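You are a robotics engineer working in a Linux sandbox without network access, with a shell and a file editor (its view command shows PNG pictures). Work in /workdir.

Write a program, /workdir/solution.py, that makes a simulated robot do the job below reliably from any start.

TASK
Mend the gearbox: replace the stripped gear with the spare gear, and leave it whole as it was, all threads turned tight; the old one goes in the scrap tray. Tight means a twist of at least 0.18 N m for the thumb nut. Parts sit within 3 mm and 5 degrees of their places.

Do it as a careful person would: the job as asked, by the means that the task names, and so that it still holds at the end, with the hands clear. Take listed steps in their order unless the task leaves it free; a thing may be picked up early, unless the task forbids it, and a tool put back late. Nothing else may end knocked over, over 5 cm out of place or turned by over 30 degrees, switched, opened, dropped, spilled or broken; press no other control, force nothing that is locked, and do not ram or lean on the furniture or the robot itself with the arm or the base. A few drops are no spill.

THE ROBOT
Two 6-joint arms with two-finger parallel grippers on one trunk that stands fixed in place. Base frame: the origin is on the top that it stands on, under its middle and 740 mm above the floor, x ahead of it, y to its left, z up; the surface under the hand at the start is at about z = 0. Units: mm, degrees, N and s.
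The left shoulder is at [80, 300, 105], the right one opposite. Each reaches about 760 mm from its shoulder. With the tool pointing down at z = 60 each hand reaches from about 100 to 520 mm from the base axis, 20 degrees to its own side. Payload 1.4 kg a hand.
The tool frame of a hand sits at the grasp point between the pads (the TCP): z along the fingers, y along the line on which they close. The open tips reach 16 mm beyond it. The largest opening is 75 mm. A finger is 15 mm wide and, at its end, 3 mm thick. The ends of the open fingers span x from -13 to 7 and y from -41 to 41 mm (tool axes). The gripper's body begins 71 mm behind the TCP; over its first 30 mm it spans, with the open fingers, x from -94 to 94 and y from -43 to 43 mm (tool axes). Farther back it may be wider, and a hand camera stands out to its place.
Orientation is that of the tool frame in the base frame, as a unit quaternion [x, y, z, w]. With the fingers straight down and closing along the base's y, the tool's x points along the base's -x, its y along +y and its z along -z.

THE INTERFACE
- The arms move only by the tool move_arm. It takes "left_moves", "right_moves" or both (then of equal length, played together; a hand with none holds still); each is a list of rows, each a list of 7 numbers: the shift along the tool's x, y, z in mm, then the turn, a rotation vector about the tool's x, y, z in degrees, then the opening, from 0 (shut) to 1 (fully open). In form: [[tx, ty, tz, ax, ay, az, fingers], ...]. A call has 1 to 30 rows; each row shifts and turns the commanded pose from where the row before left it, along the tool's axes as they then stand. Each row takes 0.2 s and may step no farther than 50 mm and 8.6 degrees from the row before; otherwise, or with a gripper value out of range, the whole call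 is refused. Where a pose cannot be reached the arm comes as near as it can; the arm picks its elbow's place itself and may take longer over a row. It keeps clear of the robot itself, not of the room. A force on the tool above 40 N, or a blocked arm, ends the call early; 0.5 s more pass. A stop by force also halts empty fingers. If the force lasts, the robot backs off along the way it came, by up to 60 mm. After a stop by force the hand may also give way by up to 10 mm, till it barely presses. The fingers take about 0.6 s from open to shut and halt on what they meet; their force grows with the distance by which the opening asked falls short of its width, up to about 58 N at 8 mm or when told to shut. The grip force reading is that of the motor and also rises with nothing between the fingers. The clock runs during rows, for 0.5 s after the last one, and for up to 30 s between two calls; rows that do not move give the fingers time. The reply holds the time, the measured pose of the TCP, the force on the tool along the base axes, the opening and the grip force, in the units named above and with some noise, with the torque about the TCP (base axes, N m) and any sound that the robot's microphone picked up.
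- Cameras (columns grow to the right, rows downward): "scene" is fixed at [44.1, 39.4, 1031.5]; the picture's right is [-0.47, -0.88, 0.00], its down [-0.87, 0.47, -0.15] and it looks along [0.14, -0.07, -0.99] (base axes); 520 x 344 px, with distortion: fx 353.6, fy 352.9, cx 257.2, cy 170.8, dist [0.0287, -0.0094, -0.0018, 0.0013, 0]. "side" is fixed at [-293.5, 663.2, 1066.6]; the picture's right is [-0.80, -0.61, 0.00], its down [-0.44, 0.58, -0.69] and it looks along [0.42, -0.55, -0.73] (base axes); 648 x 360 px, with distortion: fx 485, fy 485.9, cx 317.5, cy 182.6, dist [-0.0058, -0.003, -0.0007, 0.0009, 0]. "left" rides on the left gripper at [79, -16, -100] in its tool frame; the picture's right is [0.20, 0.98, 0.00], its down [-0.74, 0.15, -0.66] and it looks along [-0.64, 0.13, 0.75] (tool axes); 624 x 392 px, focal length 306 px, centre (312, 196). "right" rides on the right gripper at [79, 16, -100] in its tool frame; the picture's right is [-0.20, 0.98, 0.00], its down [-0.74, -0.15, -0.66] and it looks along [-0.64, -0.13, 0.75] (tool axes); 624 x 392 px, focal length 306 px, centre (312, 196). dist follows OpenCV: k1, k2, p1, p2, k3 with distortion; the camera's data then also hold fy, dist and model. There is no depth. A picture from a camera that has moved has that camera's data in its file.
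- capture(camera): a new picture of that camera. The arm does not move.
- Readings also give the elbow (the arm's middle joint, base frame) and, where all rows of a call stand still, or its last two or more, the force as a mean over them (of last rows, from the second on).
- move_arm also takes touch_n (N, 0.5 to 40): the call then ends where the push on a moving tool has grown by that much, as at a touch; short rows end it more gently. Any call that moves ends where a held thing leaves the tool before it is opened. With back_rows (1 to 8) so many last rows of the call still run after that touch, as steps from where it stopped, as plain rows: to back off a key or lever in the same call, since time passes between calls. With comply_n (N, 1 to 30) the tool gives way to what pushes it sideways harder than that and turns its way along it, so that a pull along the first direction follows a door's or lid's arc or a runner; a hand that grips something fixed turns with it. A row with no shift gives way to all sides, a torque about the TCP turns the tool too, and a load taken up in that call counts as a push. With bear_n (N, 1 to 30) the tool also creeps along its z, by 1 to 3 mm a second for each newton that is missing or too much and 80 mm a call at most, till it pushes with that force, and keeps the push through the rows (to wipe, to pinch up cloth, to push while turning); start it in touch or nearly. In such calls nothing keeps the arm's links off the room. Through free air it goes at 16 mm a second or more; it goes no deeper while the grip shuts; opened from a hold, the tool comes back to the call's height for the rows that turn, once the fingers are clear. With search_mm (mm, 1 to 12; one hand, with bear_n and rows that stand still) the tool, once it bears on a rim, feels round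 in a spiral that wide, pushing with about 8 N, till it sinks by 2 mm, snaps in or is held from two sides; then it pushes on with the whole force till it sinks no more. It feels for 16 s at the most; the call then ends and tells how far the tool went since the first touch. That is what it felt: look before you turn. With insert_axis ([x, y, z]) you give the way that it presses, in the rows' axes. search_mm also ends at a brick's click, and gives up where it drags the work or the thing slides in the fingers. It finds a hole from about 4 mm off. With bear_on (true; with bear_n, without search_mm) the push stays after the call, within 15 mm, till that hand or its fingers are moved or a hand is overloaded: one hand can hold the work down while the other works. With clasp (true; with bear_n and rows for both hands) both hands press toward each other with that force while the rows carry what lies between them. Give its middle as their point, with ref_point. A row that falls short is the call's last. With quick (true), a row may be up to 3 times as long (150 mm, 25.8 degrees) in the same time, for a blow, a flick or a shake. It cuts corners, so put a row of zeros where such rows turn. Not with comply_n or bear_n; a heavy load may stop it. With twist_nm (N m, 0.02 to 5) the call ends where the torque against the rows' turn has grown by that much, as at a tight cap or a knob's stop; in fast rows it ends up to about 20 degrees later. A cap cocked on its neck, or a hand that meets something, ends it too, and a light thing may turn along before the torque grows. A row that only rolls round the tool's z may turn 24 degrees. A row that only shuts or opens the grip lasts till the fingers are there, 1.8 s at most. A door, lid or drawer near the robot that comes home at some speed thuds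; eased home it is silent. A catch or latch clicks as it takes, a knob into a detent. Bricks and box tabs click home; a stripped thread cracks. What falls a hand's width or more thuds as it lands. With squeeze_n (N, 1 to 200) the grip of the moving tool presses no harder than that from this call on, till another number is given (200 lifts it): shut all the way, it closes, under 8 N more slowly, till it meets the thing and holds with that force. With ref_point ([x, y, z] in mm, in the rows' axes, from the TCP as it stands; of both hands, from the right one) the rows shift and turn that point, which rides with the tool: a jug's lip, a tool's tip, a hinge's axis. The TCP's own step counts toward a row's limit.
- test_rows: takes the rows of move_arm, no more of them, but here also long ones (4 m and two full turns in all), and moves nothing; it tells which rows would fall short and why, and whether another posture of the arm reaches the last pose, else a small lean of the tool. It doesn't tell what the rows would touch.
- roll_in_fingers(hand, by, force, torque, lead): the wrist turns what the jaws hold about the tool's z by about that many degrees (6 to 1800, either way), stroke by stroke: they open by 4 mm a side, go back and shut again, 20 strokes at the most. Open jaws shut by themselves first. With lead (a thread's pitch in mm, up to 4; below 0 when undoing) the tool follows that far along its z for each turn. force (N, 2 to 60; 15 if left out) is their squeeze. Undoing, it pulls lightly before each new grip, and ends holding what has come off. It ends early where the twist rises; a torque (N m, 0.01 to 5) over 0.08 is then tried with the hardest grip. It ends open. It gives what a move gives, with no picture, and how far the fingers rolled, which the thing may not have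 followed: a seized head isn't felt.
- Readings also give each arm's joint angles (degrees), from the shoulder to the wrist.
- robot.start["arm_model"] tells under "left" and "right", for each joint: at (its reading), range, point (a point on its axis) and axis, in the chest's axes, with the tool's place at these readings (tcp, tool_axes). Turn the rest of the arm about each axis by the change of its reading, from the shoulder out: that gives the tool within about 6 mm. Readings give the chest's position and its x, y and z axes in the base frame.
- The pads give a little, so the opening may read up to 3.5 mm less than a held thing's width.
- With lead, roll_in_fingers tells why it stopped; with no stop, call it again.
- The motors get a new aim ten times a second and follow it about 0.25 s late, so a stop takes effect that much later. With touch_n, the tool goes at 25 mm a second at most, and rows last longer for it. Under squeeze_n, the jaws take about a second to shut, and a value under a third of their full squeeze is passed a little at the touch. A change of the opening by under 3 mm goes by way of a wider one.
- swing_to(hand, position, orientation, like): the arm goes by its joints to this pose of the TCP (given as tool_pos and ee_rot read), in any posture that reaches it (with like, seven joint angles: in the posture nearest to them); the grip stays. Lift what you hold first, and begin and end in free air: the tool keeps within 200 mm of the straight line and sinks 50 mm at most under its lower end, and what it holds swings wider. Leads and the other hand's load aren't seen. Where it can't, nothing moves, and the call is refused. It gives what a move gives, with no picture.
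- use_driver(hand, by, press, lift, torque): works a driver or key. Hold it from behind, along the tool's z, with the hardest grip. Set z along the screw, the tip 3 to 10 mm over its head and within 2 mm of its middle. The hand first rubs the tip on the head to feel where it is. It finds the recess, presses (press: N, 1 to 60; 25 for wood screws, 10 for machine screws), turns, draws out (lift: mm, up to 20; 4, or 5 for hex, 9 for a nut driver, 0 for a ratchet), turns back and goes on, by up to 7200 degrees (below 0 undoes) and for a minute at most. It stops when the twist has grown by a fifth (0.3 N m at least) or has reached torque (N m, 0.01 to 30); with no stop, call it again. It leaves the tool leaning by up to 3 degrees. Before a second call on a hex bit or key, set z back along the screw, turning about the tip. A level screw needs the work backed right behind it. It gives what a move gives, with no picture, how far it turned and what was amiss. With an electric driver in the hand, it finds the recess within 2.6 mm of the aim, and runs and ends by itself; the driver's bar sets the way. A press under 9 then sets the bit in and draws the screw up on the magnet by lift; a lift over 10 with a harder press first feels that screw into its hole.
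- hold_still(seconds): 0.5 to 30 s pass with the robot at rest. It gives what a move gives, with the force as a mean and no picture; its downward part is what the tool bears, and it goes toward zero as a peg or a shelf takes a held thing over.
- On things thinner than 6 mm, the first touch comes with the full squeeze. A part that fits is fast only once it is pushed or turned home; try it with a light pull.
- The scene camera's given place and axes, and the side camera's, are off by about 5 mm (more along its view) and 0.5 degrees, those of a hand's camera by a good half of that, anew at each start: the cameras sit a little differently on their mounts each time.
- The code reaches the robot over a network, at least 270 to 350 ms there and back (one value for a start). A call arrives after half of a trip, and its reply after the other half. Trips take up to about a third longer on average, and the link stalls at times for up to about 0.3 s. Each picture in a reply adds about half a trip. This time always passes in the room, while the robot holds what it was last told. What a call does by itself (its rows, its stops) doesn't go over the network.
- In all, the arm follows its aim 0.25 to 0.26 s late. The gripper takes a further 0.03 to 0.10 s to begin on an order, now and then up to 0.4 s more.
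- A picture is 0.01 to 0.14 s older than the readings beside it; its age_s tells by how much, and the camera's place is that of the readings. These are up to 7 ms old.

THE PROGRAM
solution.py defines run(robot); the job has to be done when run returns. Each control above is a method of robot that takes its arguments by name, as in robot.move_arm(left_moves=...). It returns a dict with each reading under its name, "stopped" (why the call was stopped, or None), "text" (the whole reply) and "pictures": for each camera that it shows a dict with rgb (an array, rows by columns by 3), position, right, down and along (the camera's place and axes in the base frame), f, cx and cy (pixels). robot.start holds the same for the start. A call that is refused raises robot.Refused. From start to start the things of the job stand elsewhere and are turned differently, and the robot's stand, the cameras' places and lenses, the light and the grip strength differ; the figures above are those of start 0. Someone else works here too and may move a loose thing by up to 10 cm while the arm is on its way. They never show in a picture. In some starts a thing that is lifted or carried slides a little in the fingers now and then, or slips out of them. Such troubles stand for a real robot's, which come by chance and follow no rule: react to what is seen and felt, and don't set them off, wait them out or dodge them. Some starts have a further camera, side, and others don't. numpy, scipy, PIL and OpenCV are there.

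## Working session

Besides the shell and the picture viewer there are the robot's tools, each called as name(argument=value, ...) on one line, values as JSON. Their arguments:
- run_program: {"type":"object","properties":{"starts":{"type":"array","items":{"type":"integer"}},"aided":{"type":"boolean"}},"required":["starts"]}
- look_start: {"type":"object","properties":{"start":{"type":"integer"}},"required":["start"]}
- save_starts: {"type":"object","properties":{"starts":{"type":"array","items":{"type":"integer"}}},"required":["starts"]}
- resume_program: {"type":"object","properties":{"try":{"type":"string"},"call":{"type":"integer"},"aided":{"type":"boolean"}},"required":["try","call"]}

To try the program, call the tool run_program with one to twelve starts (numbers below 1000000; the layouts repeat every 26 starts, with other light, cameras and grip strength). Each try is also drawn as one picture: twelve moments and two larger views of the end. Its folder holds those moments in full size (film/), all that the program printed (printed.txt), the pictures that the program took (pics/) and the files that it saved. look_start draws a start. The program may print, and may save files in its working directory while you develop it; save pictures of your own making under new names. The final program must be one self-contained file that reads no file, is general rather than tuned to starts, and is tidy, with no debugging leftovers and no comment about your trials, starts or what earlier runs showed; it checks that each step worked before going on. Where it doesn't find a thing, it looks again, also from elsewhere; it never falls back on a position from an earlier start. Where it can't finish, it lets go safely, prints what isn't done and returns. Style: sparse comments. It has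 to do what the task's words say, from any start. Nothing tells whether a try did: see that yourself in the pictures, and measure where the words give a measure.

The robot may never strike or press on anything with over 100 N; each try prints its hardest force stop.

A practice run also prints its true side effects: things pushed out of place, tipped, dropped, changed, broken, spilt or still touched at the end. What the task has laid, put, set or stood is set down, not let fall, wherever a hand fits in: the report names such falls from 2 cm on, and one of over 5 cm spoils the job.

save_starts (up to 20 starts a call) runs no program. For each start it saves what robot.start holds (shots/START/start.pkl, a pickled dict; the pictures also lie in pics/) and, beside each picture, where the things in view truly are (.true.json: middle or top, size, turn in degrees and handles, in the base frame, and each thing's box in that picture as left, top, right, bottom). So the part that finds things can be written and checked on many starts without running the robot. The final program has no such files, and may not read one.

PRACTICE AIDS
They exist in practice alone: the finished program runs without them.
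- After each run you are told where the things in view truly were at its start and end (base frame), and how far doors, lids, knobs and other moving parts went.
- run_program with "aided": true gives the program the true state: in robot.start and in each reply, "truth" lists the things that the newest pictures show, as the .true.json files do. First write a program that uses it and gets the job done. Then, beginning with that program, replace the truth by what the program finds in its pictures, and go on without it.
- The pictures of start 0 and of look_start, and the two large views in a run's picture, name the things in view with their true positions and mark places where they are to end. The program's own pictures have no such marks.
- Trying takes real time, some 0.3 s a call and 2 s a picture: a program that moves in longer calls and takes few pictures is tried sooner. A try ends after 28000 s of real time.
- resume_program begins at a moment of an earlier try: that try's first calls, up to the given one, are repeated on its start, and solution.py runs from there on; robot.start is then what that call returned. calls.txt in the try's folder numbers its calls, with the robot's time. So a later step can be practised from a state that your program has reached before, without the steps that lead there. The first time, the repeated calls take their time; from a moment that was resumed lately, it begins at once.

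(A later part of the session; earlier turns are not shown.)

View /workdir/v/a0.png

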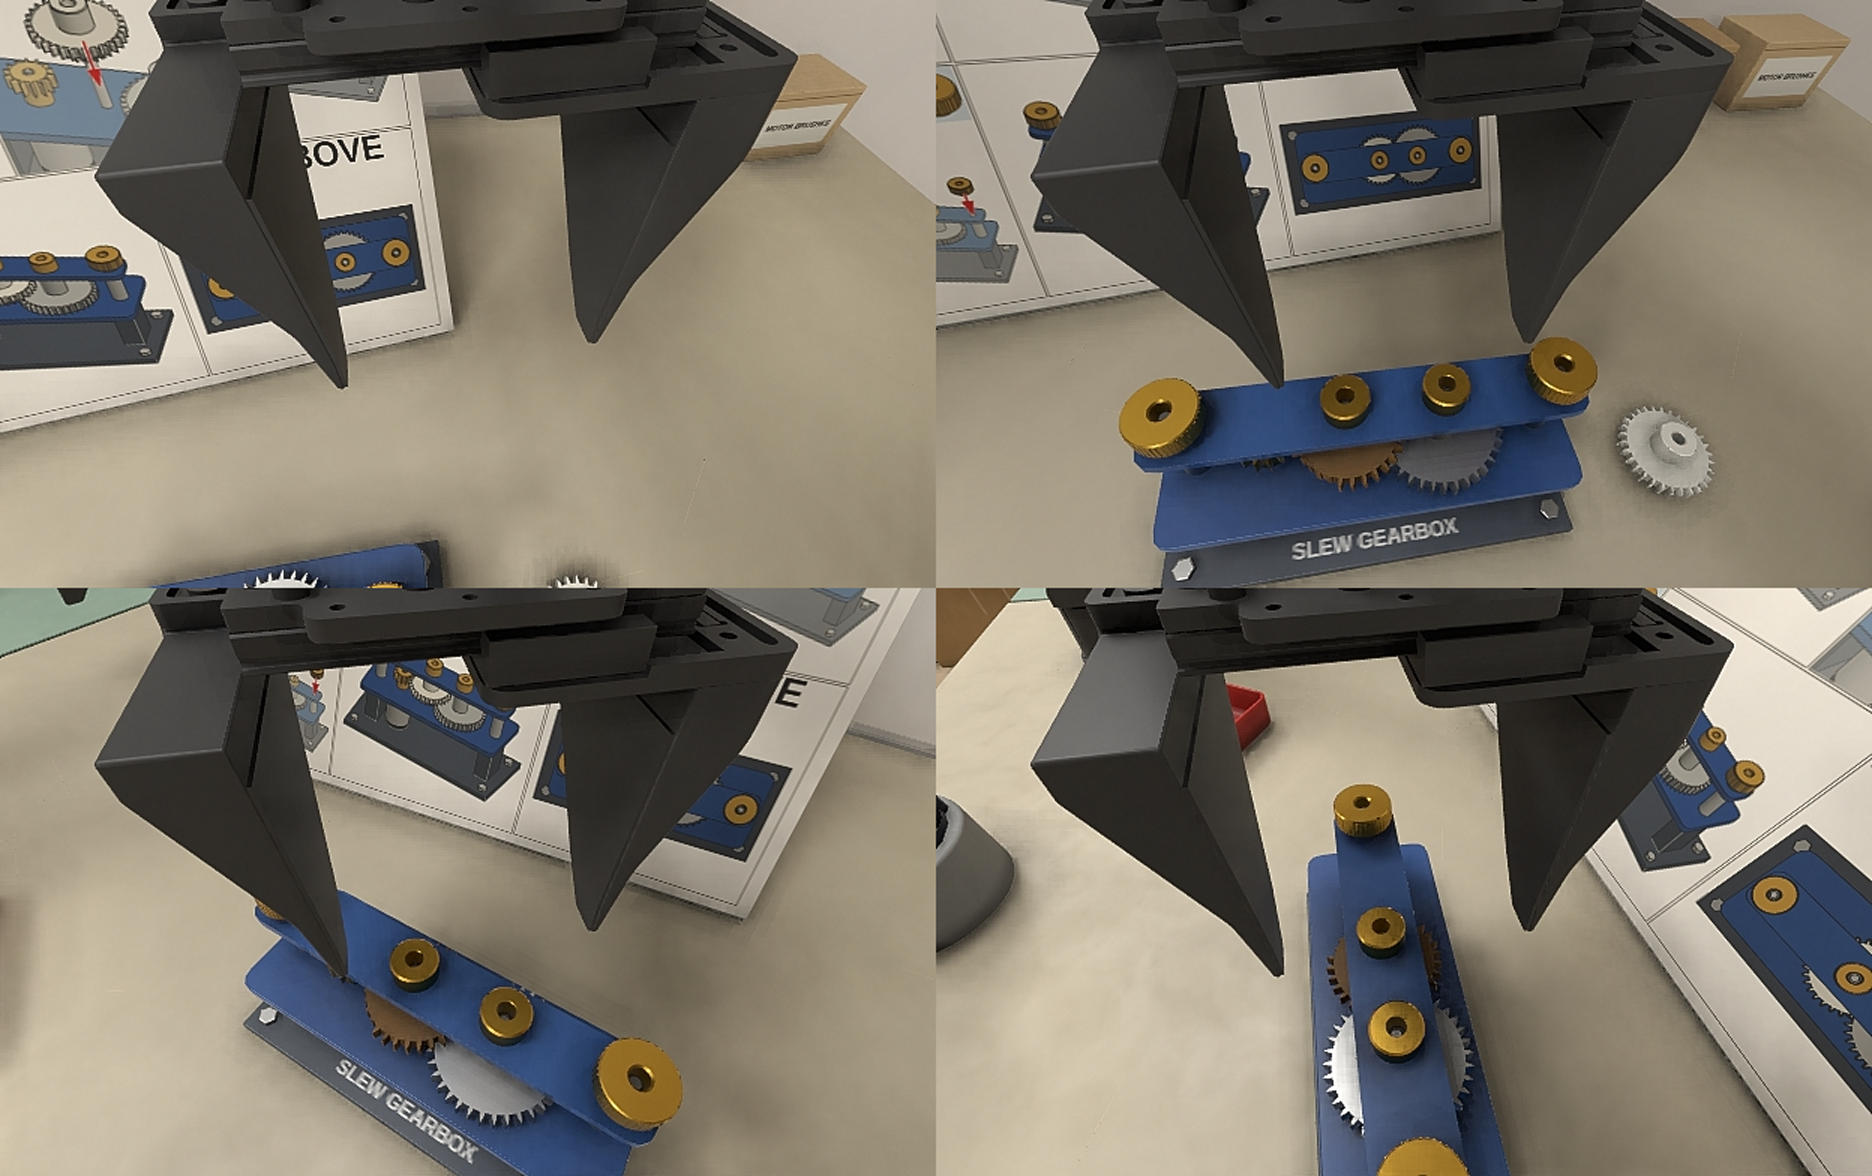

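View /workdir/v/a1.png

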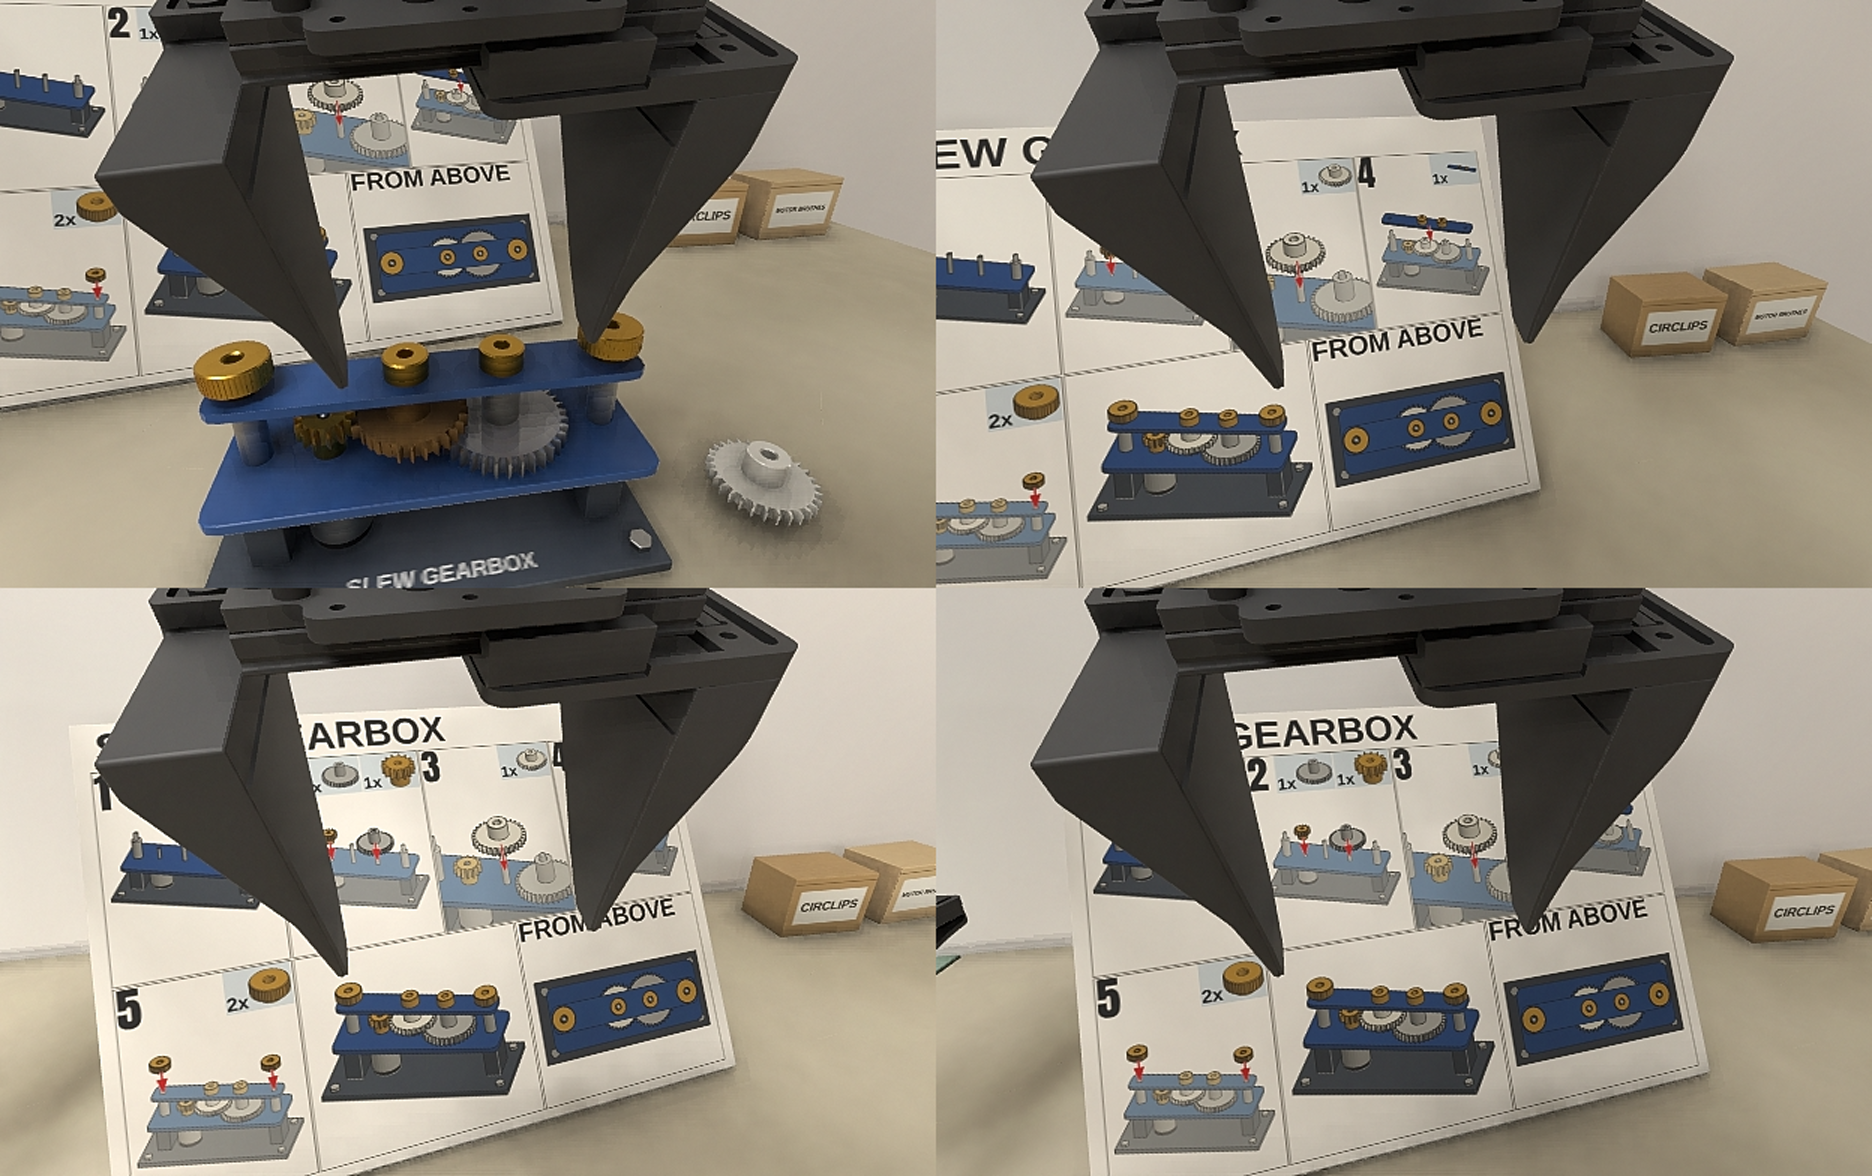

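View /workdir/v/a2.png

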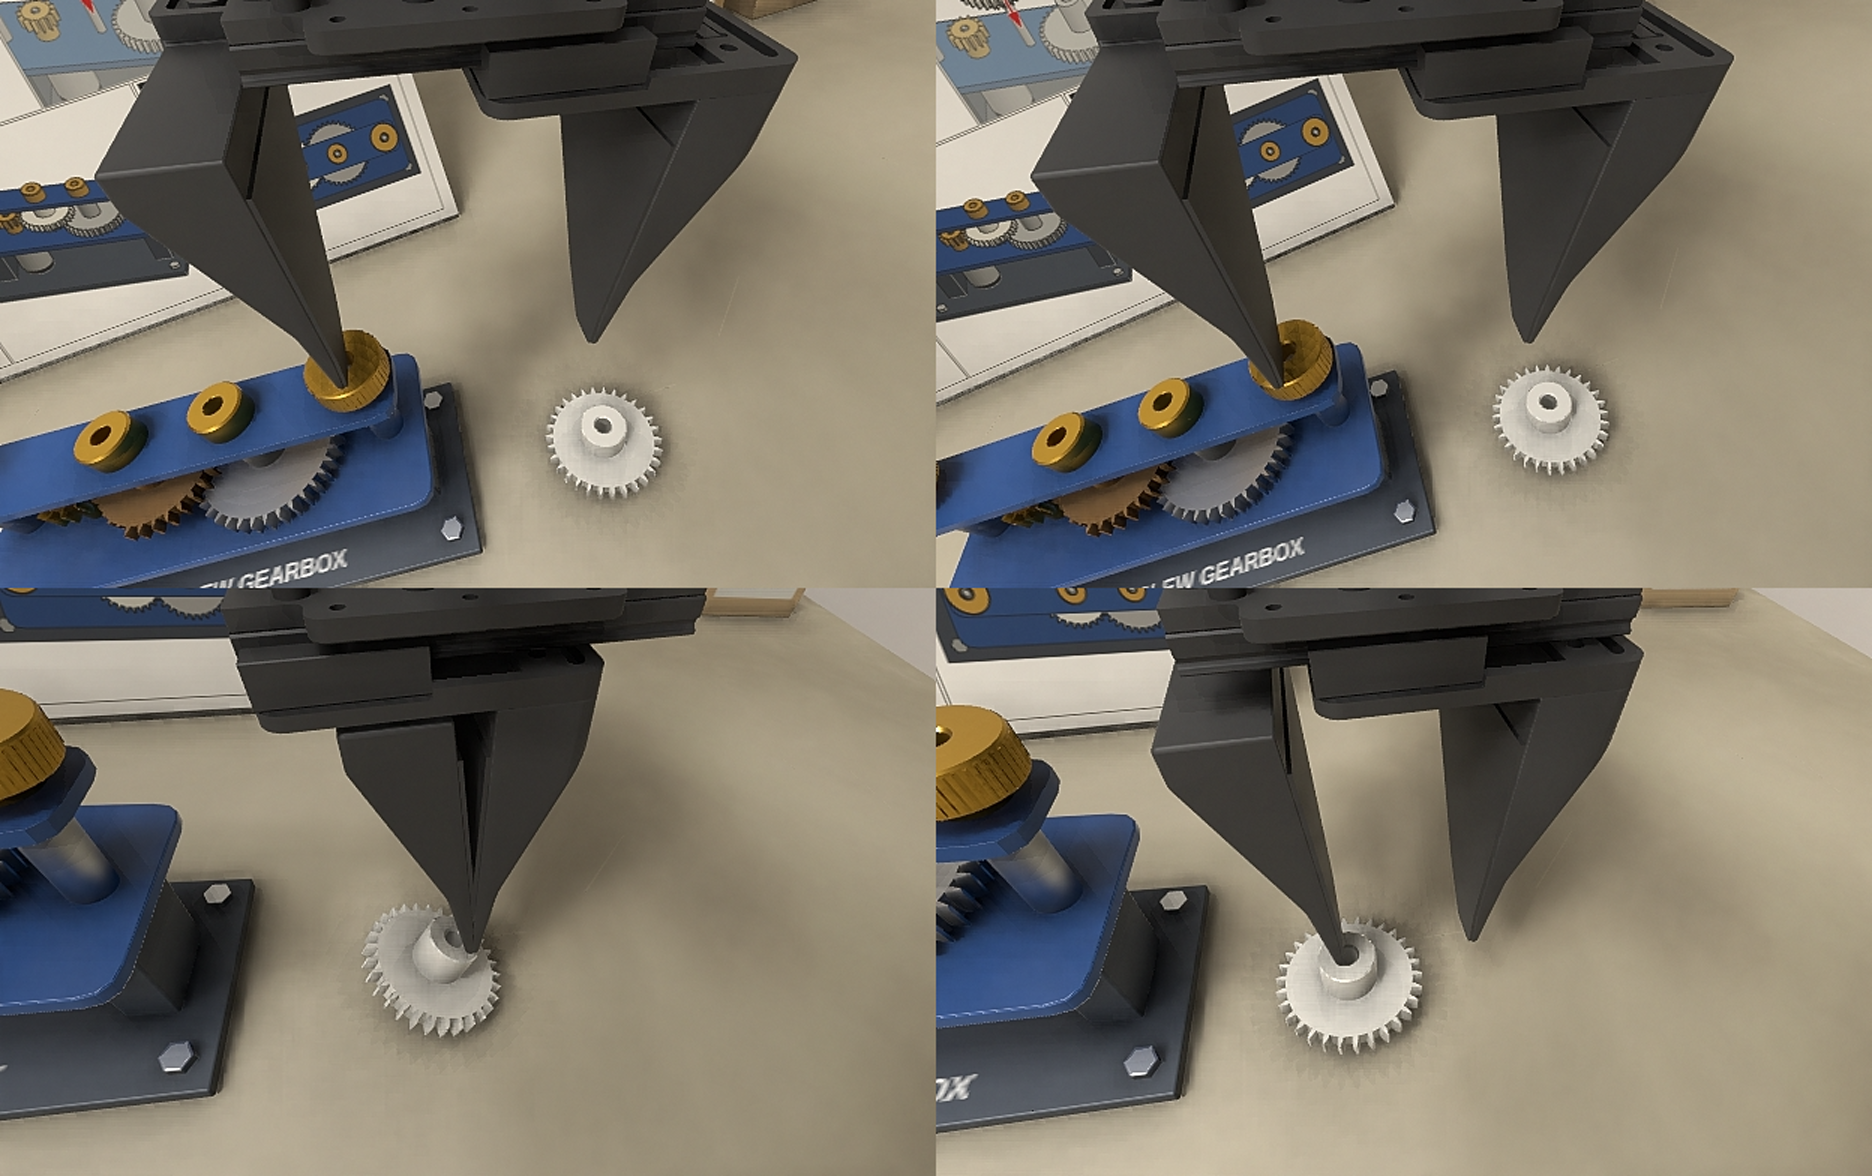

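```bash
cd /workdir; cat > kin_probe.py <<'EOF'
import pickle, numpy as np, re
from scipy.spatial.transform import Rotation as Rot
np.set_printoptions(precision=2, suppress=True, linewidth=150)
def zero(m):
    P=np.array(m['point']); A=np.array(m['axis']); q=np.array(m['at'])
    tcp=np.array(m['tcp']); T=np.array(m['tool_axes']).T
    for i in range(6,-1,-1):
        if i==2: continue
        R=Rot.from_rotvec(-q[i]*A[i]/np.linalg.norm(A[i]),degrees=True).as_matrix()
        for j in range(i+1,7):
            P[j]=P[i]+R@(P[j]-P[i]); A[j]=R@A[j]
        tcp=P[i]+R@(tcp-P[i]); T=R@T
    return P,A,tcp,T
for s in (0,1,2,3):
    d=pickle.load(open(f'shots/{s}/start.pkl','rb'))
    for h in ('left','right'):
        P,A,tcp,T=zero(d['arm_model'][h])
        print(s,h,P.ravel(),tcp)
        if s==0: print(A,T*1.0)
EOF
python3 kin_probe.py
```

```text
0 left [ 60.   300.   -40.9   80.   299.94  -0.    80.   299.94  -0.    79.95 300.02 264.06  19.99 300.03 509.11 -19.46 299.99 583.11  20.02 264.65 583.14] [ 64.06 133.68 583.19]
[[ 0.  0. -1.]
 [-0.  1.  0.]
 [ 0.  0.  0.]
 [-0.  1. -0.]
 [-0.  1. -0.]
 [-1. -0.  0.]
 [-0.  1. -0.]] [[ 1.  0.  0.]
 [ 0.  0. -1.]
 [-0.  1.  0.]]
0 right [  60.   -300.    -40.9    80.   -300.02   -0.     80.   -300.02   -0.     79.97 -300.    263.99   19.92 -299.96  509.    -19.62 -299.98  582.99
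   19.9  -264.71  582.99] [  63.86 -133.64  582.96]
[[ 0.  0.  1.]
 [-0.  1.  0.]
 [ 0.  0.  0.]
 [-0.  1.  0.]
 [-0.  1. -0.]
 [ 1.  0.  0.]
 [-0.  1. -0.]] [[ 1.  0. -0.]
 [ 0. -0.  1.]
 [ 0. -1. -0.]]
1 left [ 60.   300.   -40.9   80.   299.94  -0.    80.   299.94  -0.    79.96 300.   264.08  20.01 299.99 509.08 -19.52 299.95 582.98  20.01 264.61 583.  ] [ 63.96 133.58 583.07]
1 right [  60.   -300.    -40.9    80.   -299.93   -0.     80.   -299.93   -0.     80.   -299.93  263.99   19.98 -300.02  509.03  -19.49 -300.07  583.03
   20.04 -264.77  583.02] [  63.98 -133.72  582.95]
2 left [ 60.   300.   -40.9   80.   299.95   0.    80.   299.95   0.    79.94 299.94 264.01  19.86 299.98 509.   -19.73 299.98 583.02  19.77 264.68 583.07] [ 63.77 133.68 583.02]
2 right [  60.   -300.    -40.9    80.   -299.96    0.     80.   -299.96    0.     80.01 -299.95  264.02   19.98 -299.97  509.03  -19.49 -299.97  583.07
   19.95 -264.67  583.09] [  63.99 -133.73  583.14]
3 left [ 60.   300.   -40.9   80.   299.93  -0.    80.   299.93  -0.    79.96 299.99 264.02  19.98 299.95 509.04 -19.5  299.99 583.07  19.95 264.75 583.12] [ 63.97 133.78 583.11]
3 right [  60.   -300.    -40.9    80.04 -299.94    0.     80.04 -299.94    0.     79.99 -299.98  264.     19.94 -299.94  508.98  -19.56 -299.98  583.04
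   19.89 -264.68  583.09] [  63.92 -133.75  583.1 ]
```

```bash
cd /workdir; cat > base.py <<'EOF'
import numpy as np, pickle, cv2
from scipy.spatial.transform import Rotation as Rot
np.set_printoptions(precision=2, suppress=True, linewidth=170)

def rot(v):
    return Rot.from_rotvec(v, degrees=True).as_matrix()
def rotvec(R):
    return Rot.from_matrix(R).as_rotvec(degrees=True)
def pose(p, R=None):
    T = np.eye(4); T[:3, 3] = p
    if R is not None: T[:3, :3] = R
    return T
inv = np.linalg.inv
def down(yaw, pitch=0, roll=0):
    return rot([0,0,yaw]) @ rot([0,-pitch,0]) @ rot([roll,0,0]) @ np.diag([-1.,1,-1])

class Kin:
    def __init__(s, start, side):
        m = start['arm_model'][side]; k = [0,1,3,4,5,6]
        s.at = np.array(m['at'])[k]; s.lim = np.array(m['range'])[k]
        c = np.array(start['chest position'])
        s.P = np.array(m['point'])[k] + c
        s.A = np.array(m['axis'])[k]; s.A /= np.linalg.norm(s.A, axis=1)[:, None]
        s.T0 = pose(np.array(m['tcp']) + c, Rot.from_matrix(np.array(m['tool_axes']).T).as_matrix())
    def fk(s, q, jac=False):
        T = np.eye(4); Rs = Rot.from_rotvec(s.A * (q - s.at)[:, None], degrees=True).as_matrix()
        ax = np.zeros((6,3)); pt = np.zeros((6,3))
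        for i in range(6):
            ax[i] = T[:3,:3] @ s.A[i]; pt[i] = T[:3,:3] @ s.P[i] + T[:3,3]
            T = T @ pose(s.P[i] - Rs[i] @ s.P[i], Rs[i])
        T = T @ s.T0
        if jac:
            return T, np.vstack([np.cross(ax, T[:3,3] - pt).T * np.pi / 180, ax.T])
        return T
    def ik(s, T, q):
        q = np.array(q, float)
        for _ in range(40):
            F, J = s.fk(q, True)
            e = np.r_[T[:3,3] - F[:3,3], rotvec(T[:3,:3] @ F[:3,:3].T)]
            if np.abs(e).max() < 1e-3: break
            d = np.linalg.solve(J.T @ J + 1e-4*np.eye(6), J.T @ e)
            q += d * min(1, 15 / np.abs(d).max())
        return q, (np.abs(e).max() < .01) * np.minimum(q - s.lim[:,0], s.lim[:,1] - q).min() - (np.abs(e).max() >= .01) * 99

LOG = []
class Arm:
    def __init__(s, robot, side):
        s.robot, s.side, s.r = robot, side, robot.start
        s.kin = Kin(robot.start, side); s.cmd = s.T.copy(); s.g = s.width / 75 if s.width < 74 else 1.0
    @property
    def T(s): return pose(s.r[s.side+'_tool_pos'], Rot.from_quat(s.r[s.side+'_ee_rot']).as_matrix())
    @property
    def q(s): return np.array(s.r[s.side+'_joint angles'])[[0,1,3,4,5,6]]
    @property
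    def width(s): return s.r[s.side+'_width']
    def note(s, r, what, **kw):
        s.r = r
        LOG.append(dict(kind=what, side=s.side, cmd=s.cmd.copy(), r={k:v for k,v in r.items()}, **kw))
        extra = [l for l in r['text'].split('\n') if not l.startswith(('left_','right_','chest','clock','stops so','right joints','left joints'))]
        if extra: print('   !!', extra)
        if 'now the measured' in r['text'] or 'out of reach' in r['text']: s.cmd = s.T.copy()
    def play(s, Ts, g=None, **kw):
        if g is not None: s.g = g
        for k in range(0, len(Ts), 30):
            rows = []
            for T in Ts[k:k+30]:
                D = inv(s.cmd) @ T; s.cmd = T.copy()
                rows.append([*map(float, D[:3,3]), *map(float, rotvec(D[:3,:3])), float(s.g)])
            s.note(s.robot.move_arm(**{s.side+'_moves': rows}, **kw), 'move')
            if s.r['stopped']: break
    def line(s, A, B, step=30, turn=7):
        d = B[:3,3] - A[:3,3]; rv = rotvec(A[:3,:3].T @ B[:3,:3])
        n = int(max(1, np.ceil(np.linalg.norm(d)/step), np.ceil(np.linalg.norm(rv)/turn)))
        return [pose(A[:3,3] + d*i/n, A[:3,:3] @ rot(rv*i/n)) for i in range(1, n+1)]
    def go(s, *Ts, g=None, step=30, turn=7, **kw):
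        path = []; A = s.cmd
        for B in Ts:
            path += s.line(A, B, step, turn); A = B
        s.play(path, g, **kw)
    def err(s, T=None):
        T = s.cmd if T is None else T
        return np.r_[s.T[:3,3] - T[:3,3], rotvec(s.T[:3,:3] @ T[:3,:3].T)]
    def look(s, tag=''):
        c = s.robot.capture(camera=s.side)
        LOG.append(dict(kind='pic', side=s.side, cmd=s.cmd.copy(), r=s.r, pic=c['pictures'][s.side], truth=c.get('truth'), tag=tag))
        return c['pictures'][s.side]
def dump():
    pickle.dump(LOG, open('log.pkl','wb'))
EOF
cat > exp1.py <<'EOF'
def run(robot):
    a = Arm(robot, 'right')
    def rep(tag):
        qc = a.kin.ik(a.cmd, a.q)[0]; qm = a.kin.ik(a.T, a.q)[0]
        print(tag, 'cmd', a.cmd[:3,3], 'err', a.err(), 'dq', qm - qc, 'fkerr', a.q - qm, 'F', a.r['right_wrist_force'], a.r['right_wrist_torque'])
    try:
        T0 = pose([300,-200,145], down(0))
        a.go(pose([350,-290,145], down(0)), T0); rep('arrive')
        a.play([a.cmd]*5); rep('wait')
        q0 = a.kin.ik(T0, a.q)[0]
        for amp in (0.2,0.4,0.6,0.8,1.0,1.5,2.0,1.8,1.6,1.4,1.2,1.0,0.5,0,-0.5,-1,-2,-1.5,-1,-0.5,0):
            a.play([a.kin.fk(q0+amp)]); rep(f'step{amp}')
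            print('      q-q0', a.kin.ik(a.T, a.q)[0]-q0)
        for n,hold in ((10,1),(8,2),(14,2)):
            for sg in (1,-1):
                a.play([a.kin.fk(q0+2*sg), T0]); rep('pre')
                Ts=[]
                for i in range(n):
                    Ts += [a.kin.fk(q0 + np.array([1,1,1,1.5,1.5,1.5])*(-1)**i*(1-i/n))]*hold
                a.play(Ts+[T0]); rep(f'dither {n} {hold}')
    finally:
        dump()
EOF
cat base.py exp1.py > solution.py
```

```text
(no output)
```

run_program(starts=[0], aided=true)

```text
start 0: the program ran to its end; ended at 60 s after 35 calls; force stops 0; side effects: none; picture: runs/004_start0/film.png
truly, at the start (base frame, mm): output gear middle [280.0, -164.0, 66.0], turned -90.0 degrees; spare gear middle [268.0, -291.0, 14.0], turned 103.0 degrees; bearing plate middle [280.0, -137.0, 87.0], turned -90.0 degrees; thumb nut middle [280.0, -65.0, 92.0], turned -90.0 degrees; thumb nut middle [280.0, -209.0, 92.0], turned -90.0 degrees; stripped gear middle [280.0, -126.0, 66.0], turned -90.0 degrees; scrap top [145.0, 133.0, 4.0], turned -123.0 degrees; gearbox leaflet middle [520.0, -37.0, 133.0], turned -83.0 degrees; scrap tray middle [145.0, 133.0, 14.0], turned -123.0 degrees; box of circlips middle [650.0, -488.0, 37.0], turned -92.0 degrees; cross screwdriver middle [390.0, 699.0, 101.0], turned -90.0 degrees; box of motor brushes middle [658.0, -623.0, 37.0], turned -87.0 degrees
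truly, at the end (base frame, mm): motor pinion middle [280.0, -93.0, 61.0], turned -90.0 degrees; output gear middle [280.0, -164.0, 66.0], turned -90.0 degrees; spare gear middle [268.0, -291.0, 14.0], turned 103.0 degrees; bearing plate middle [280.0, -137.0, 87.0], turned -90.0 degrees; thumb nut middle [280.0, -65.0, 92.0], turned -90.0 degrees; thumb nut middle [280.0, -209.0, 92.0], turned -90.0 degrees; stripped gear middle [280.0, -126.0, 66.0], turned -90.0 degrees; scrap top [145.0, 133.0, 4.0], turned -123.0 degrees; gearbox leaflet middle [520.0, -37.0, 133.0], turned -83.0 degrees; scrap tray middle [145.0, 133.0, 14.0], turned -123.0 degrees; cross screwdriver middle [390.0, 699.0, 101.0], turned -90.0 degrees; tool block middle [390.0, 740.0, 35.0], turned -90.0 degrees
rr [-0.08  0.1  -0.04 -0.08 -0.02 -0.06] F [2.2, -0.1, 2.1] [0.03, 0.0, 0.02]
      q-q0 [-0.22 -0.17 -0.44  0.02 -0.28 -0.45]
pre cmd [ 300. -200.  145.] err [-0.7  -0.4  -2.2  -0.46  0.57  0.23] dq [ 0.14  0.44  0.11  0.14  0.24 -0.09] fkerr [-0.04  0.09  0.01 -0.   -0.04 -0.02] F [-5.6, -0.6, -3.7] [-0.04, -0.02, -0.1]
dither 10 1 cmd [ 300. -200.  145.] err [ 0.9  -0.1  -0.2   0.11  0.11 -0.11] dq [-0.17  0.23 -0.2   0.03 -0.15 -0.06] fkerr [ 0.07 -0.   -0.08  0.01  0.04  0.05] F [-5.9, -1.8, -4.0] [0.04, -0.02, -0.08]
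pre cmd [ 300. -200.  145.] err [ 2.3   0.4   2.    0.46 -0.46 -0.23] dq [-0.26 -0.01 -0.53 -0.05 -0.28 -0.03] fkerr [ 0.06  0.04  0.05 -0.11  0.08  0.02] F [4.1, 1.3, 3.4] [0.0, 0.06, 0.06]
dither 10 1 cmd [ 300. -200.  145.] err [ 0.9   0.3  -0.5  -0.11  0.    0.23] dq [ 0.09  0.25 -0.16 -0.05  0.11 -0.14] fkerr [ 0.01  0.08  0.09 -0.11 -0.01 -0.07] F [3.4, 2.2, 2.3] [0.0, 0.03, 0.02]
pre cmd [ 300. -200.  145.] err [-0.9  -0.3  -1.2  -0.57  0.46  0.34] dq [ 0.27  0.36 -0.05  0.31  0.39 -0.08] fkerr [ 0.04  0.07  0.07 -0.07  0.01  0.07] F [-6.2, -0.9, -4.5] [-0.01, -0.09, -0.07]
dither 8 2 cmd [ 300. -200.  145.] err [0.6  0.2  0.3  0.   0.11 0.  ] dq [-0.02  0.24 -0.32  0.18 -0.04 -0.02] fkerr [ 0.02  0.09 -0.05 -0.05  0.04  0.02] F [-0.8, 0.0, 0.2] [0.07, 0.05, -0.07]
pre cmd [ 300. -200.  145.] err [ 2.    0.4   3.3   0.23 -0.57 -0.11] dq [-0.08 -0.07 -0.77  0.22 -0.03  0.03] fkerr [-0.01 -0.    0.   -0.09  0.02 -0.04] F [3.6, 0.7, 3.4] [0.02, 0.02, 0.02]
dither 8 2 cmd [ 300. -200.  145.] err [0.8  0.4  0.9  0.   0.11 0.11] dq [ 0.02  0.32 -0.54  0.33 -0.04 -0.1 ] fkerr [-0.01  0.02  0.06 -0.09 -0.06 -0.01] F [0.5, 2.4, 0.2] [-0.01, 0.01, -0.01]
pre cmd [ 300. -200.  145.] err [-1.5   0.9  -1.9  -0.34  0.8   0.23] dq [ 0.32  0.53 -0.02  0.36  0.05  0.09] fkerr [-0.02 -0.    0.04 -0.12  0.04  0.  ] F [-6.1, -1.8, -4.8] [-0.02, -0.06, 0.02]
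dither 14 2 cmd [ 300. -200.  145.] err [ 1.    0.7   0.6  -0.11  0.11  0.  ] dq [ 0.1   0.4  -0.57  0.31  0.07  0.1 ] fkerr [ 0.    0.03  0.09 -0.07  0.03 -0.01] F [-0.3, -0.1, -0.5] [0.03, 0.01, -0.01]
pre cmd [ 300. -200.  145.] err [ 2.5   0.2   3.4   0.34 -0.57  0.  ] dq [-0.2  -0.   -0.87  0.22 -0.14 -0.2 ] fkerr [-0.1   0.04 -0.01 -0.08 -0.07 -0.01] F [-4.3, -2.9, -1.9] [0.06, -0.04, 0.06]
dither 14 2 cmd [ 300. -200.  145.] err [ 2.1   0.2   0.8   0.11 -0.11  0.11] dq [-0.12  0.34 -0.58  0.1  -0.07 -0.23] fkerr [ 0.02  0.1   0.01 -0.06 -0.03  0.03] F [-0.3, 0.1, -0.2] [-0.02, -0.04, 0.01]
```

```bash
cd /workdir; cat $(ls -d runs/* | tail -1)/printed.txt
```

```text
arrive cmd [ 300. -200.  145.] err [-0.9   0.4   0.2   0.23  0.34 -0.11] dq [-0.07  0.06 -0.06  0.24 -0.33  0.04] fkerr [-0.03  0.17 -0.12 -0.    0.03 -0.05] F [5.0, 0.3, 3.8] [0.06, 0.07, 0.08]
wait cmd [ 300. -200.  145.] err [-1.    0.2   0.1   0.23  0.46  0.  ] dq [-0.1   0.13 -0.09  0.31 -0.37 -0.11] fkerr [ 0.01  0.1  -0.09  0.03  0.07  0.1 ] F [2.5, 0.5, 0.9] [0.02, 0.07, 0.03]
step0.2 cmd [ 298.45 -200.05  143.54] err [-0.05 -0.65  1.16  0.16 -0.04 -0.  ] dq [-0.19 -0.12 -0.13  0.17 -0.14 -0.19] fkerr [-0.01  0.06  0.06 -0.03 -0.07 -0.02] F [5.6, 3.0, 1.4] [0.04, -0.03, 0.04]
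      q-q0 [0.01 0.08 0.07 0.37 0.06 0.01]
step0.4 cmd [ 296.9  -200.12  142.09] err [ 0.3   0.22  1.11  0.44 -0.19  0.11] dq [-0.16 -0.2  -0.07 -0.06 -0.35 -0.27] fkerr [-0.04 -0.07  0.09 -0.1  -0.06  0.06] F [-2.1, -1.7, -1.4] [0.01, 0.01, 0.02]
      q-q0 [0.24 0.2  0.33 0.34 0.05 0.13]
step0.6 cmd [ 295.34 -200.2   140.67] err [ 0.46  0.4   1.33  0.38 -0.45  0.1 ] dq [-0.05 -0.36  0.01 -0.21 -0.2  -0.16] fkerr [-0.05  0.09 -0.08  0.04 -0.   -0.04] F [2.8, 1.0, 2.0] [0.03, 0.04, -0.01]
      q-q0 [0.55 0.24 0.61 0.39 0.4  0.44]
step0.8 cmd [ 293.78 -200.29  139.28] err [ 0.52 -0.11  1.62  0.44 -0.03  0.21] dq [-0.24 -0.03 -0.35  0.2  -0.38 -0.46] fkerr [-0.06 -0.03  0.07 -0.16 -0.02  0.06] F [-0.3, -0.7, 0.4] [0.04, -0.02, -0.02]
      q-q0 [0.56 0.77 0.45 1.   0.42 0.34]
step1.0 cmd [ 292.21 -200.39  137.9 ] err [ 0.79 -0.51  1.4   0.38 -0.28  0.2 ] dq [-0.25 -0.22 -0.14 -0.05 -0.24 -0.46] fkerr [-0.05  0.05  0.07 -0.12  0.04 -0.04] F [0.3, -0.5, 1.0] [0.01, 0.01, 0.0]
      q-q0 [0.75 0.78 0.86 0.95 0.76 0.54]
step1.5 cmd [ 288.29 -200.71  134.56] err [ 1.11 -0.79  1.54  0.26 -0.22  0.17] dq [-0.27 -0.1  -0.31  0.09 -0.13 -0.45] fkerr [-0.03  0.03  0.03 -0.05  0.03  0.05] F [1.7, 0.3, 1.8] [-0.02, 0.0, 0.02]
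      q-q0 [1.23 1.4  1.19 1.59 1.37 1.05]
step2.0 cmd [ 284.35 -201.1   131.36] err [ 1.35 -0.5   0.34  0.27 -0.04  0.11] dq [-0.29  0.11 -0.24 -0.03 -0.2  -0.42] fkerr [-0.01  0.02 -0.04 -0.03  0.1   0.02] F [-3.7, -2.3, -1.4] [0.12, -0.04, 0.08]
      q-q0 [1.71 2.11 1.76 1.97 1.8  1.58]
step1.8 cmd [ 285.93 -200.93  132.62] err [ 0.07 -0.37 -0.62 -0.15  0.2   0.03] dq [-0.03  0.2  -0.03  0.07  0.07 -0.05] fkerr [ 0.03  0.03 -0.04 -0.03  0.03  0.04] F [1.5, -0.8, 1.2] [0.05, 0.07, 0.08]
      q-q0 [1.77 2.   1.77 1.87 1.87 1.75]
step1.6 cmd [ 287.5  -200.78  133.91] err [-0.3  -0.52 -1.81 -0.34  0.45 -0.07] dq [0.   0.38 0.1  0.06 0.15 0.08] fkerr [-0.    0.06  0.02 -0.02 -0.05 -0.09] F [1.3, 0.4, -1.0] [-0.07, -0.01, -0.05]
      q-q0 [1.6  1.98 1.7  1.66 1.75 1.68]
step1.4 cmd [ 289.08 -200.64  135.22] err [-0.88 -0.96 -2.02 -0.53  0.7  -0.05] dq [0.01 0.49 0.08 0.26 0.24 0.08] fkerr [ 0.09  0.04  0.04 -0.13  0.06  0.01] F [-0.8, 0.6, -1.3] [-0.01, 0.01, -0.06]
      q-q0 [1.41 1.89 1.48 1.66 1.64 1.48]
step1.2 cmd [ 290.65 -200.51  136.55] err [-0.75  0.31 -1.85 -0.36  0.49 -0.04] dq [0.19 0.39 0.1  0.1  0.15 0.24] fkerr [-0.09  0.04  0.03 -0.06 -0.05 -0.04] F [0.9, 0.6, -0.4] [-0.03, 0.03, -0.01]
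      q-q0 [1.39 1.59 1.3  1.3  1.35 1.44]
step1.0 cmd [ 292.21 -200.39  137.9 ] err [-1.71 -0.11 -2.4  -0.65  0.63 -0.02] dq [0.3  0.37 0.29 0.17 0.37 0.35] fkerr [-0.    0.06 -0.06 -0.03 -0.07  0.04] F [-4.1, -1.8, -2.2] [0.01, -0.02, 0.04]
      q-q0 [1.3  1.37 1.29 1.17 1.37 1.35]
step0.5 cmd [ 296.12 -200.16  141.38] err [-1.32 -0.64 -1.78 -0.4   0.71 -0.24] dq [0.01 0.37 0.13 0.29 0.12 0.25] fkerr [-0.01 -0.04  0.09 -0.06  0.07  0.05] F [1.2, 2.4, 0.3] [-0.05, 0.04, -0.08]
      q-q0 [0.51 0.87 0.63 0.79 0.62 0.75]
step0 cmd [ 300. -200.  145.] err [-1.9  -0.3  -2.4  -0.69  0.69 -0.34] dq [0.25 0.33 0.3  0.25 0.41 0.6 ] fkerr [-0.05  0.1   0.02 -0.01 -0.01 -0.  ] F [-0.4, 0.5, -1.6] [-0.05, 0.01, -0.07]
      q-q0 [0.25 0.33 0.3  0.25 0.41 0.6 ]
step-0.5 cmd [ 303.85 -199.92  148.76] err [-1.45  0.22 -1.86 -0.62  0.46 -0.01] dq [0.37 0.26 0.2  0.17 0.44 0.37] fkerr [-0.07  0.08  0.02 -0.03 -0.04 -0.18] F [4.6, 1.7, 2.3] [-0.1, 0.03, -0.04]
      q-q0 [-0.13 -0.24 -0.3  -0.33 -0.06 -0.13]
step-1 cmd [ 307.67 -199.93  152.66] err [-1.07 -0.47 -1.66 -0.52  0.59 -0.26] dq [0.12 0.35 0.06 0.3  0.32 0.36] fkerr [ 0.08 -0.02  0.07 -0.17  0.08 -0.07] F [4.3, 2.7, 0.7] [-0.07, 0.04, -0.06]
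      q-q0 [-0.88 -0.65 -0.94 -0.7  -0.68 -0.64]
step-2 cmd [ 315.17 -200.17  160.86] err [-1.07 -0.43 -1.96 -0.37  0.66 -0.21] dq [0.05 0.36 0.1  0.27 0.18 0.25] fkerr [ 0.05  0.08  0.02 -0.03  0.12  0.04] F [-2.2, -0.8, -2.7] [0.01, -0.01, -0.03]
      q-q0 [-1.95 -1.64 -1.9  -1.73 -1.82 -1.75]
step-1.5 cmd [ 311.44 -200.01  156.69] err [ 1.06 -0.49  0.91  0.17 -0.42 -0.06] dq [-0.18 -0.2  -0.02 -0.22 -0.05 -0.11] fkerr [-0.02  0.04 -0.05 -0.04 -0.06  0.01] F [2.0, 0.4, 1.9] [0.04, -0.01, -0.01]
      q-q0 [-1.68 -1.7  -1.52 -1.72 -1.55 -1.61]
step-1 cmd [ 307.67 -199.93  152.66] err [ 1.13 -0.17  1.24  0.17 -0.56 -0.03] dq [-0.09 -0.29 -0.04 -0.26  0.01 -0.06] fkerr [-0.    0.02  0.06 -0.1  -0.01 -0.04] F [-2.9, -2.1, -1.2] [0.08, -0.03, 0.06]
      q-q0 [-1.09 -1.29 -1.04 -1.26 -0.99 -1.06]
step-0.5 cmd [ 303.85 -199.92  148.76] err [ 1.05  0.22  2.14  0.3  -0.58  0.22] dq [-0.05 -0.3  -0.24 -0.1  -0.1  -0.27] fkerr [-0.05  0.13 -0.03 -0.06  0.   -0.04] F [0.8, -0.6, 2.0] [0.1, -0.01, 0.02]
      q-q0 [-0.55 -0.8  -0.74 -0.6  -0.6  -0.77]
step0 cmd [ 300. -200.  145.] err [ 1.5   0.    2.4   0.46 -0.46  0.23] dq [-0.22 -0.17 -0.44  0.02 -0.28 -0.45] fkerr [-0.08  0.1  -0.04 -0.08 -0.02 -0.06] F [2.2, -0.1, 2.1] [0.03, 0.0, 0.02]
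      q-q0 [-0.22 -0.17 -0.44  0.02 -0.28 -0.45]
pre cmd [ 300. -200.  145.] err [-0.7  -0.4  -2.2  -0.46  0.57  0.23] dq [ 0.14  0.44  0.11  0.14  0.24 -0.09] fkerr [-0.04  0.09  0.01 -0.   -0.04 -0.02] F [-5.6, -0.6, -3.7] [-0.04, -0.02, -0.1]
dither 10 1 cmd [ 300. -200.  145.] err [ 0.9  -0.1  -0.2   0.11  0.11 -0.11] dq [-0.17  0.23 -0.2   0.03 -0.15 -0.06] fkerr [ 0.07 -0.   -0.08  0.01  0.04  0.05] F [-5.9, -1.8, -4.0] [0.04, -0.02, -0.08]
pre cmd [ 300. -200.  145.] err [ 2.3   0.4   2.    0.46 -0.46 -0.23] dq [-0.26 -0.01 -0.53 -0.05 -0.28 -0.03] fkerr [ 0.06  0.04  0.05 -0.11  0.08  0.02] F [4.1, 1.3, 3.4] [0.0, 0.06, 0.06]
dither 10 1 cmd [ 300. -200.  145.] err [ 0.9   0.3  -0.5  -0.11  0.    0.23] dq [ 0.09  0.25 -0.16 -0.05  0.11 -0.14] fkerr [ 0.01  0.08  0.09 -0.11 -0.01 -0.07] F [3.4, 2.2, 2.3] [0.0, 0.03, 0.02]
pre cmd [ 300. -200.  145.] err [-0.9  -0.3  -1.2  -0.57  0.46  0.34] dq [ 0.27  0.36 -0.05  0.31  0.39 -0.08] fkerr [ 0.04  0.07  0.07 -0.07  0.01  0.07] F [-6.2, -0.9, -4.5] [-0.01, -0.09, -0.07]
dither 8 2 cmd [ 300. -200.  145.] err [0.6  0.2  0.3  0.   0.11 0.  ] dq [-0.02  0.24 -0.32  0.18 -0.04 -0.02] fkerr [ 0.02  0.09 -0.05 -0.05  0.04  0.02] F [-0.8, 0.0, 0.2] [0.07, 0.05, -0.07]
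pre cmd [ 300. -200.  145.] err [ 2.    0.4   3.3   0.23 -0.57 -0.11] dq [-0.08 -0.07 -0.77  0.22 -0.03  0.03] fkerr [-0.01 -0.    0.   -0.09  0.02 -0.04] F [3.6, 0.7, 3.4] [0.02, 0.02, 0.02]
dither 8 2 cmd [ 300. -200.  145.] err [0.8  0.4  0.9  0.   0.11 0.11] dq [ 0.02  0.32 -0.54  0.33 -0.04 -0.1 ] fkerr [-0.01  0.02  0.06 -0.09 -0.06 -0.01] F [0.5, 2.4, 0.2] [-0.01, 0.01, -0.01]
pre cmd [ 300. -200.  145.] err [-1.5   0.9  -1.9  -0.34  0.8   0.23] dq [ 0.32  0.53 -0.02  0.36  0.05  0.09] fkerr [-0.02 -0.    0.04 -0.12  0.04  0.  ] F [-6.1, -1.8, -4.8] [-0.02, -0.06, 0.02]
dither 14 2 cmd [ 300. -200.  145.] err [ 1.    0.7   0.6  -0.11  0.11  0.  ] dq [ 0.1   0.4  -0.57  0.31  0.07  0.1 ] fkerr [ 0.    0.03  0.09 -0.07  0.03 -0.01] F [-0.3, -0.1, -0.5] [0.03, 0.01, -0.01]
pre cmd [ 300. -200.  145.] err [ 2.5   0.2   3.4   0.34 -0.57  0.  ] dq [-0.2  -0.   -0.87  0.22 -0.14 -0.2 ] fkerr [-0.1   0.04 -0.01 -0.08 -0.07 -0.01] F [-4.3, -2.9, -1.9] [0.06, -0.04, 0.06]
dither 14 2 cmd [ 300. -200.  145.] err [ 2.1   0.2   0.8   0.11 -0.11  0.11] dq [-0.12  0.34 -0.58  0.1  -0.07 -0.23] fkerr [ 0.02  0.1   0.01 -0.06 -0.03  0.03] F [-0.3, 0.1, -0.2] [-0.02, -0.04, 0.01]
```

```bash
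cd /workdir; cat > exp2.py <<'EOF'
def run(robot):
    tr = {t['name']: t for t in robot.start['truth']}
    g = tr['bearing plate']; G = np.array(g['centre'], float); G[2] = 0; gy = g['yaw']
    side = 'left' if G[1] > 0 else 'right'
    a = Arm(robot, side)
    base = a.kin.P[0]
    u = rot([0,0,gy])[:,0]
    rng = np.random.default_rng(1)
    def jgo(T):
        q0 = a.kin.ik(a.cmd, a.q)[0]; q1, m = a.kin.ik(T, q0)
        n = int(np.ceil(max(np.abs(q1-q0).max()/5, np.linalg.norm(T[:3,3]-a.cmd[:3,3])/25, np.linalg.norm(rotvec(T[:3,:3].T@a.cmd[:3,:3]))/5, 1)))
        a.play([a.kin.fk(q0+(q1-q0)*i/n) for i in range(1,n+1)])
    try:
        p = a.T[:3,3].copy(); p[:2] = base[:2] + (p[:2]-base[:2])*0.8; p[2] = 150
        jgo(pose(p, down(0)))
        poses = []
        az = np.degrees(np.arctan2(*(G-base)[[1,0]]))
        for dy in (-90,-60,-30,0,30,60,90):
            for k in range(5):
                for _ in range(200):
                    yaw = az + dy + rng.uniform(-10,10)
                    R = down(yaw, rng.uniform(-5,5) if k<3 else rng.uniform(-10,25), rng.uniform(-5,5) if k<3 else rng.uniform(-12,12))
                    p = G + u*(-70+35*k+rng.uniform(-15,15))*0.8 - rot([0,0,yaw])[:,0]*rng.uniform(0,35) + [0,0,rng.uniform(135,150)]
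                    q, m = a.kin.ik(pose(p,R), a.q)
                    if m > 3: poses.append(pose(p,R)); break
        print(len(poses))
        for T in poses:
            jgo(T); a.look()
            if a.r['stopped']: break
        a.play([a.cmd]*4, g=0); a.look()
        a.play([a.cmd]*4, g=0.3); a.look()
        a.play([a.cmd]*4, g=0.6); a.look()
    finally:
        dump()
EOF
cat base.py exp2.py > solution.py
```

```text
(no output)
```

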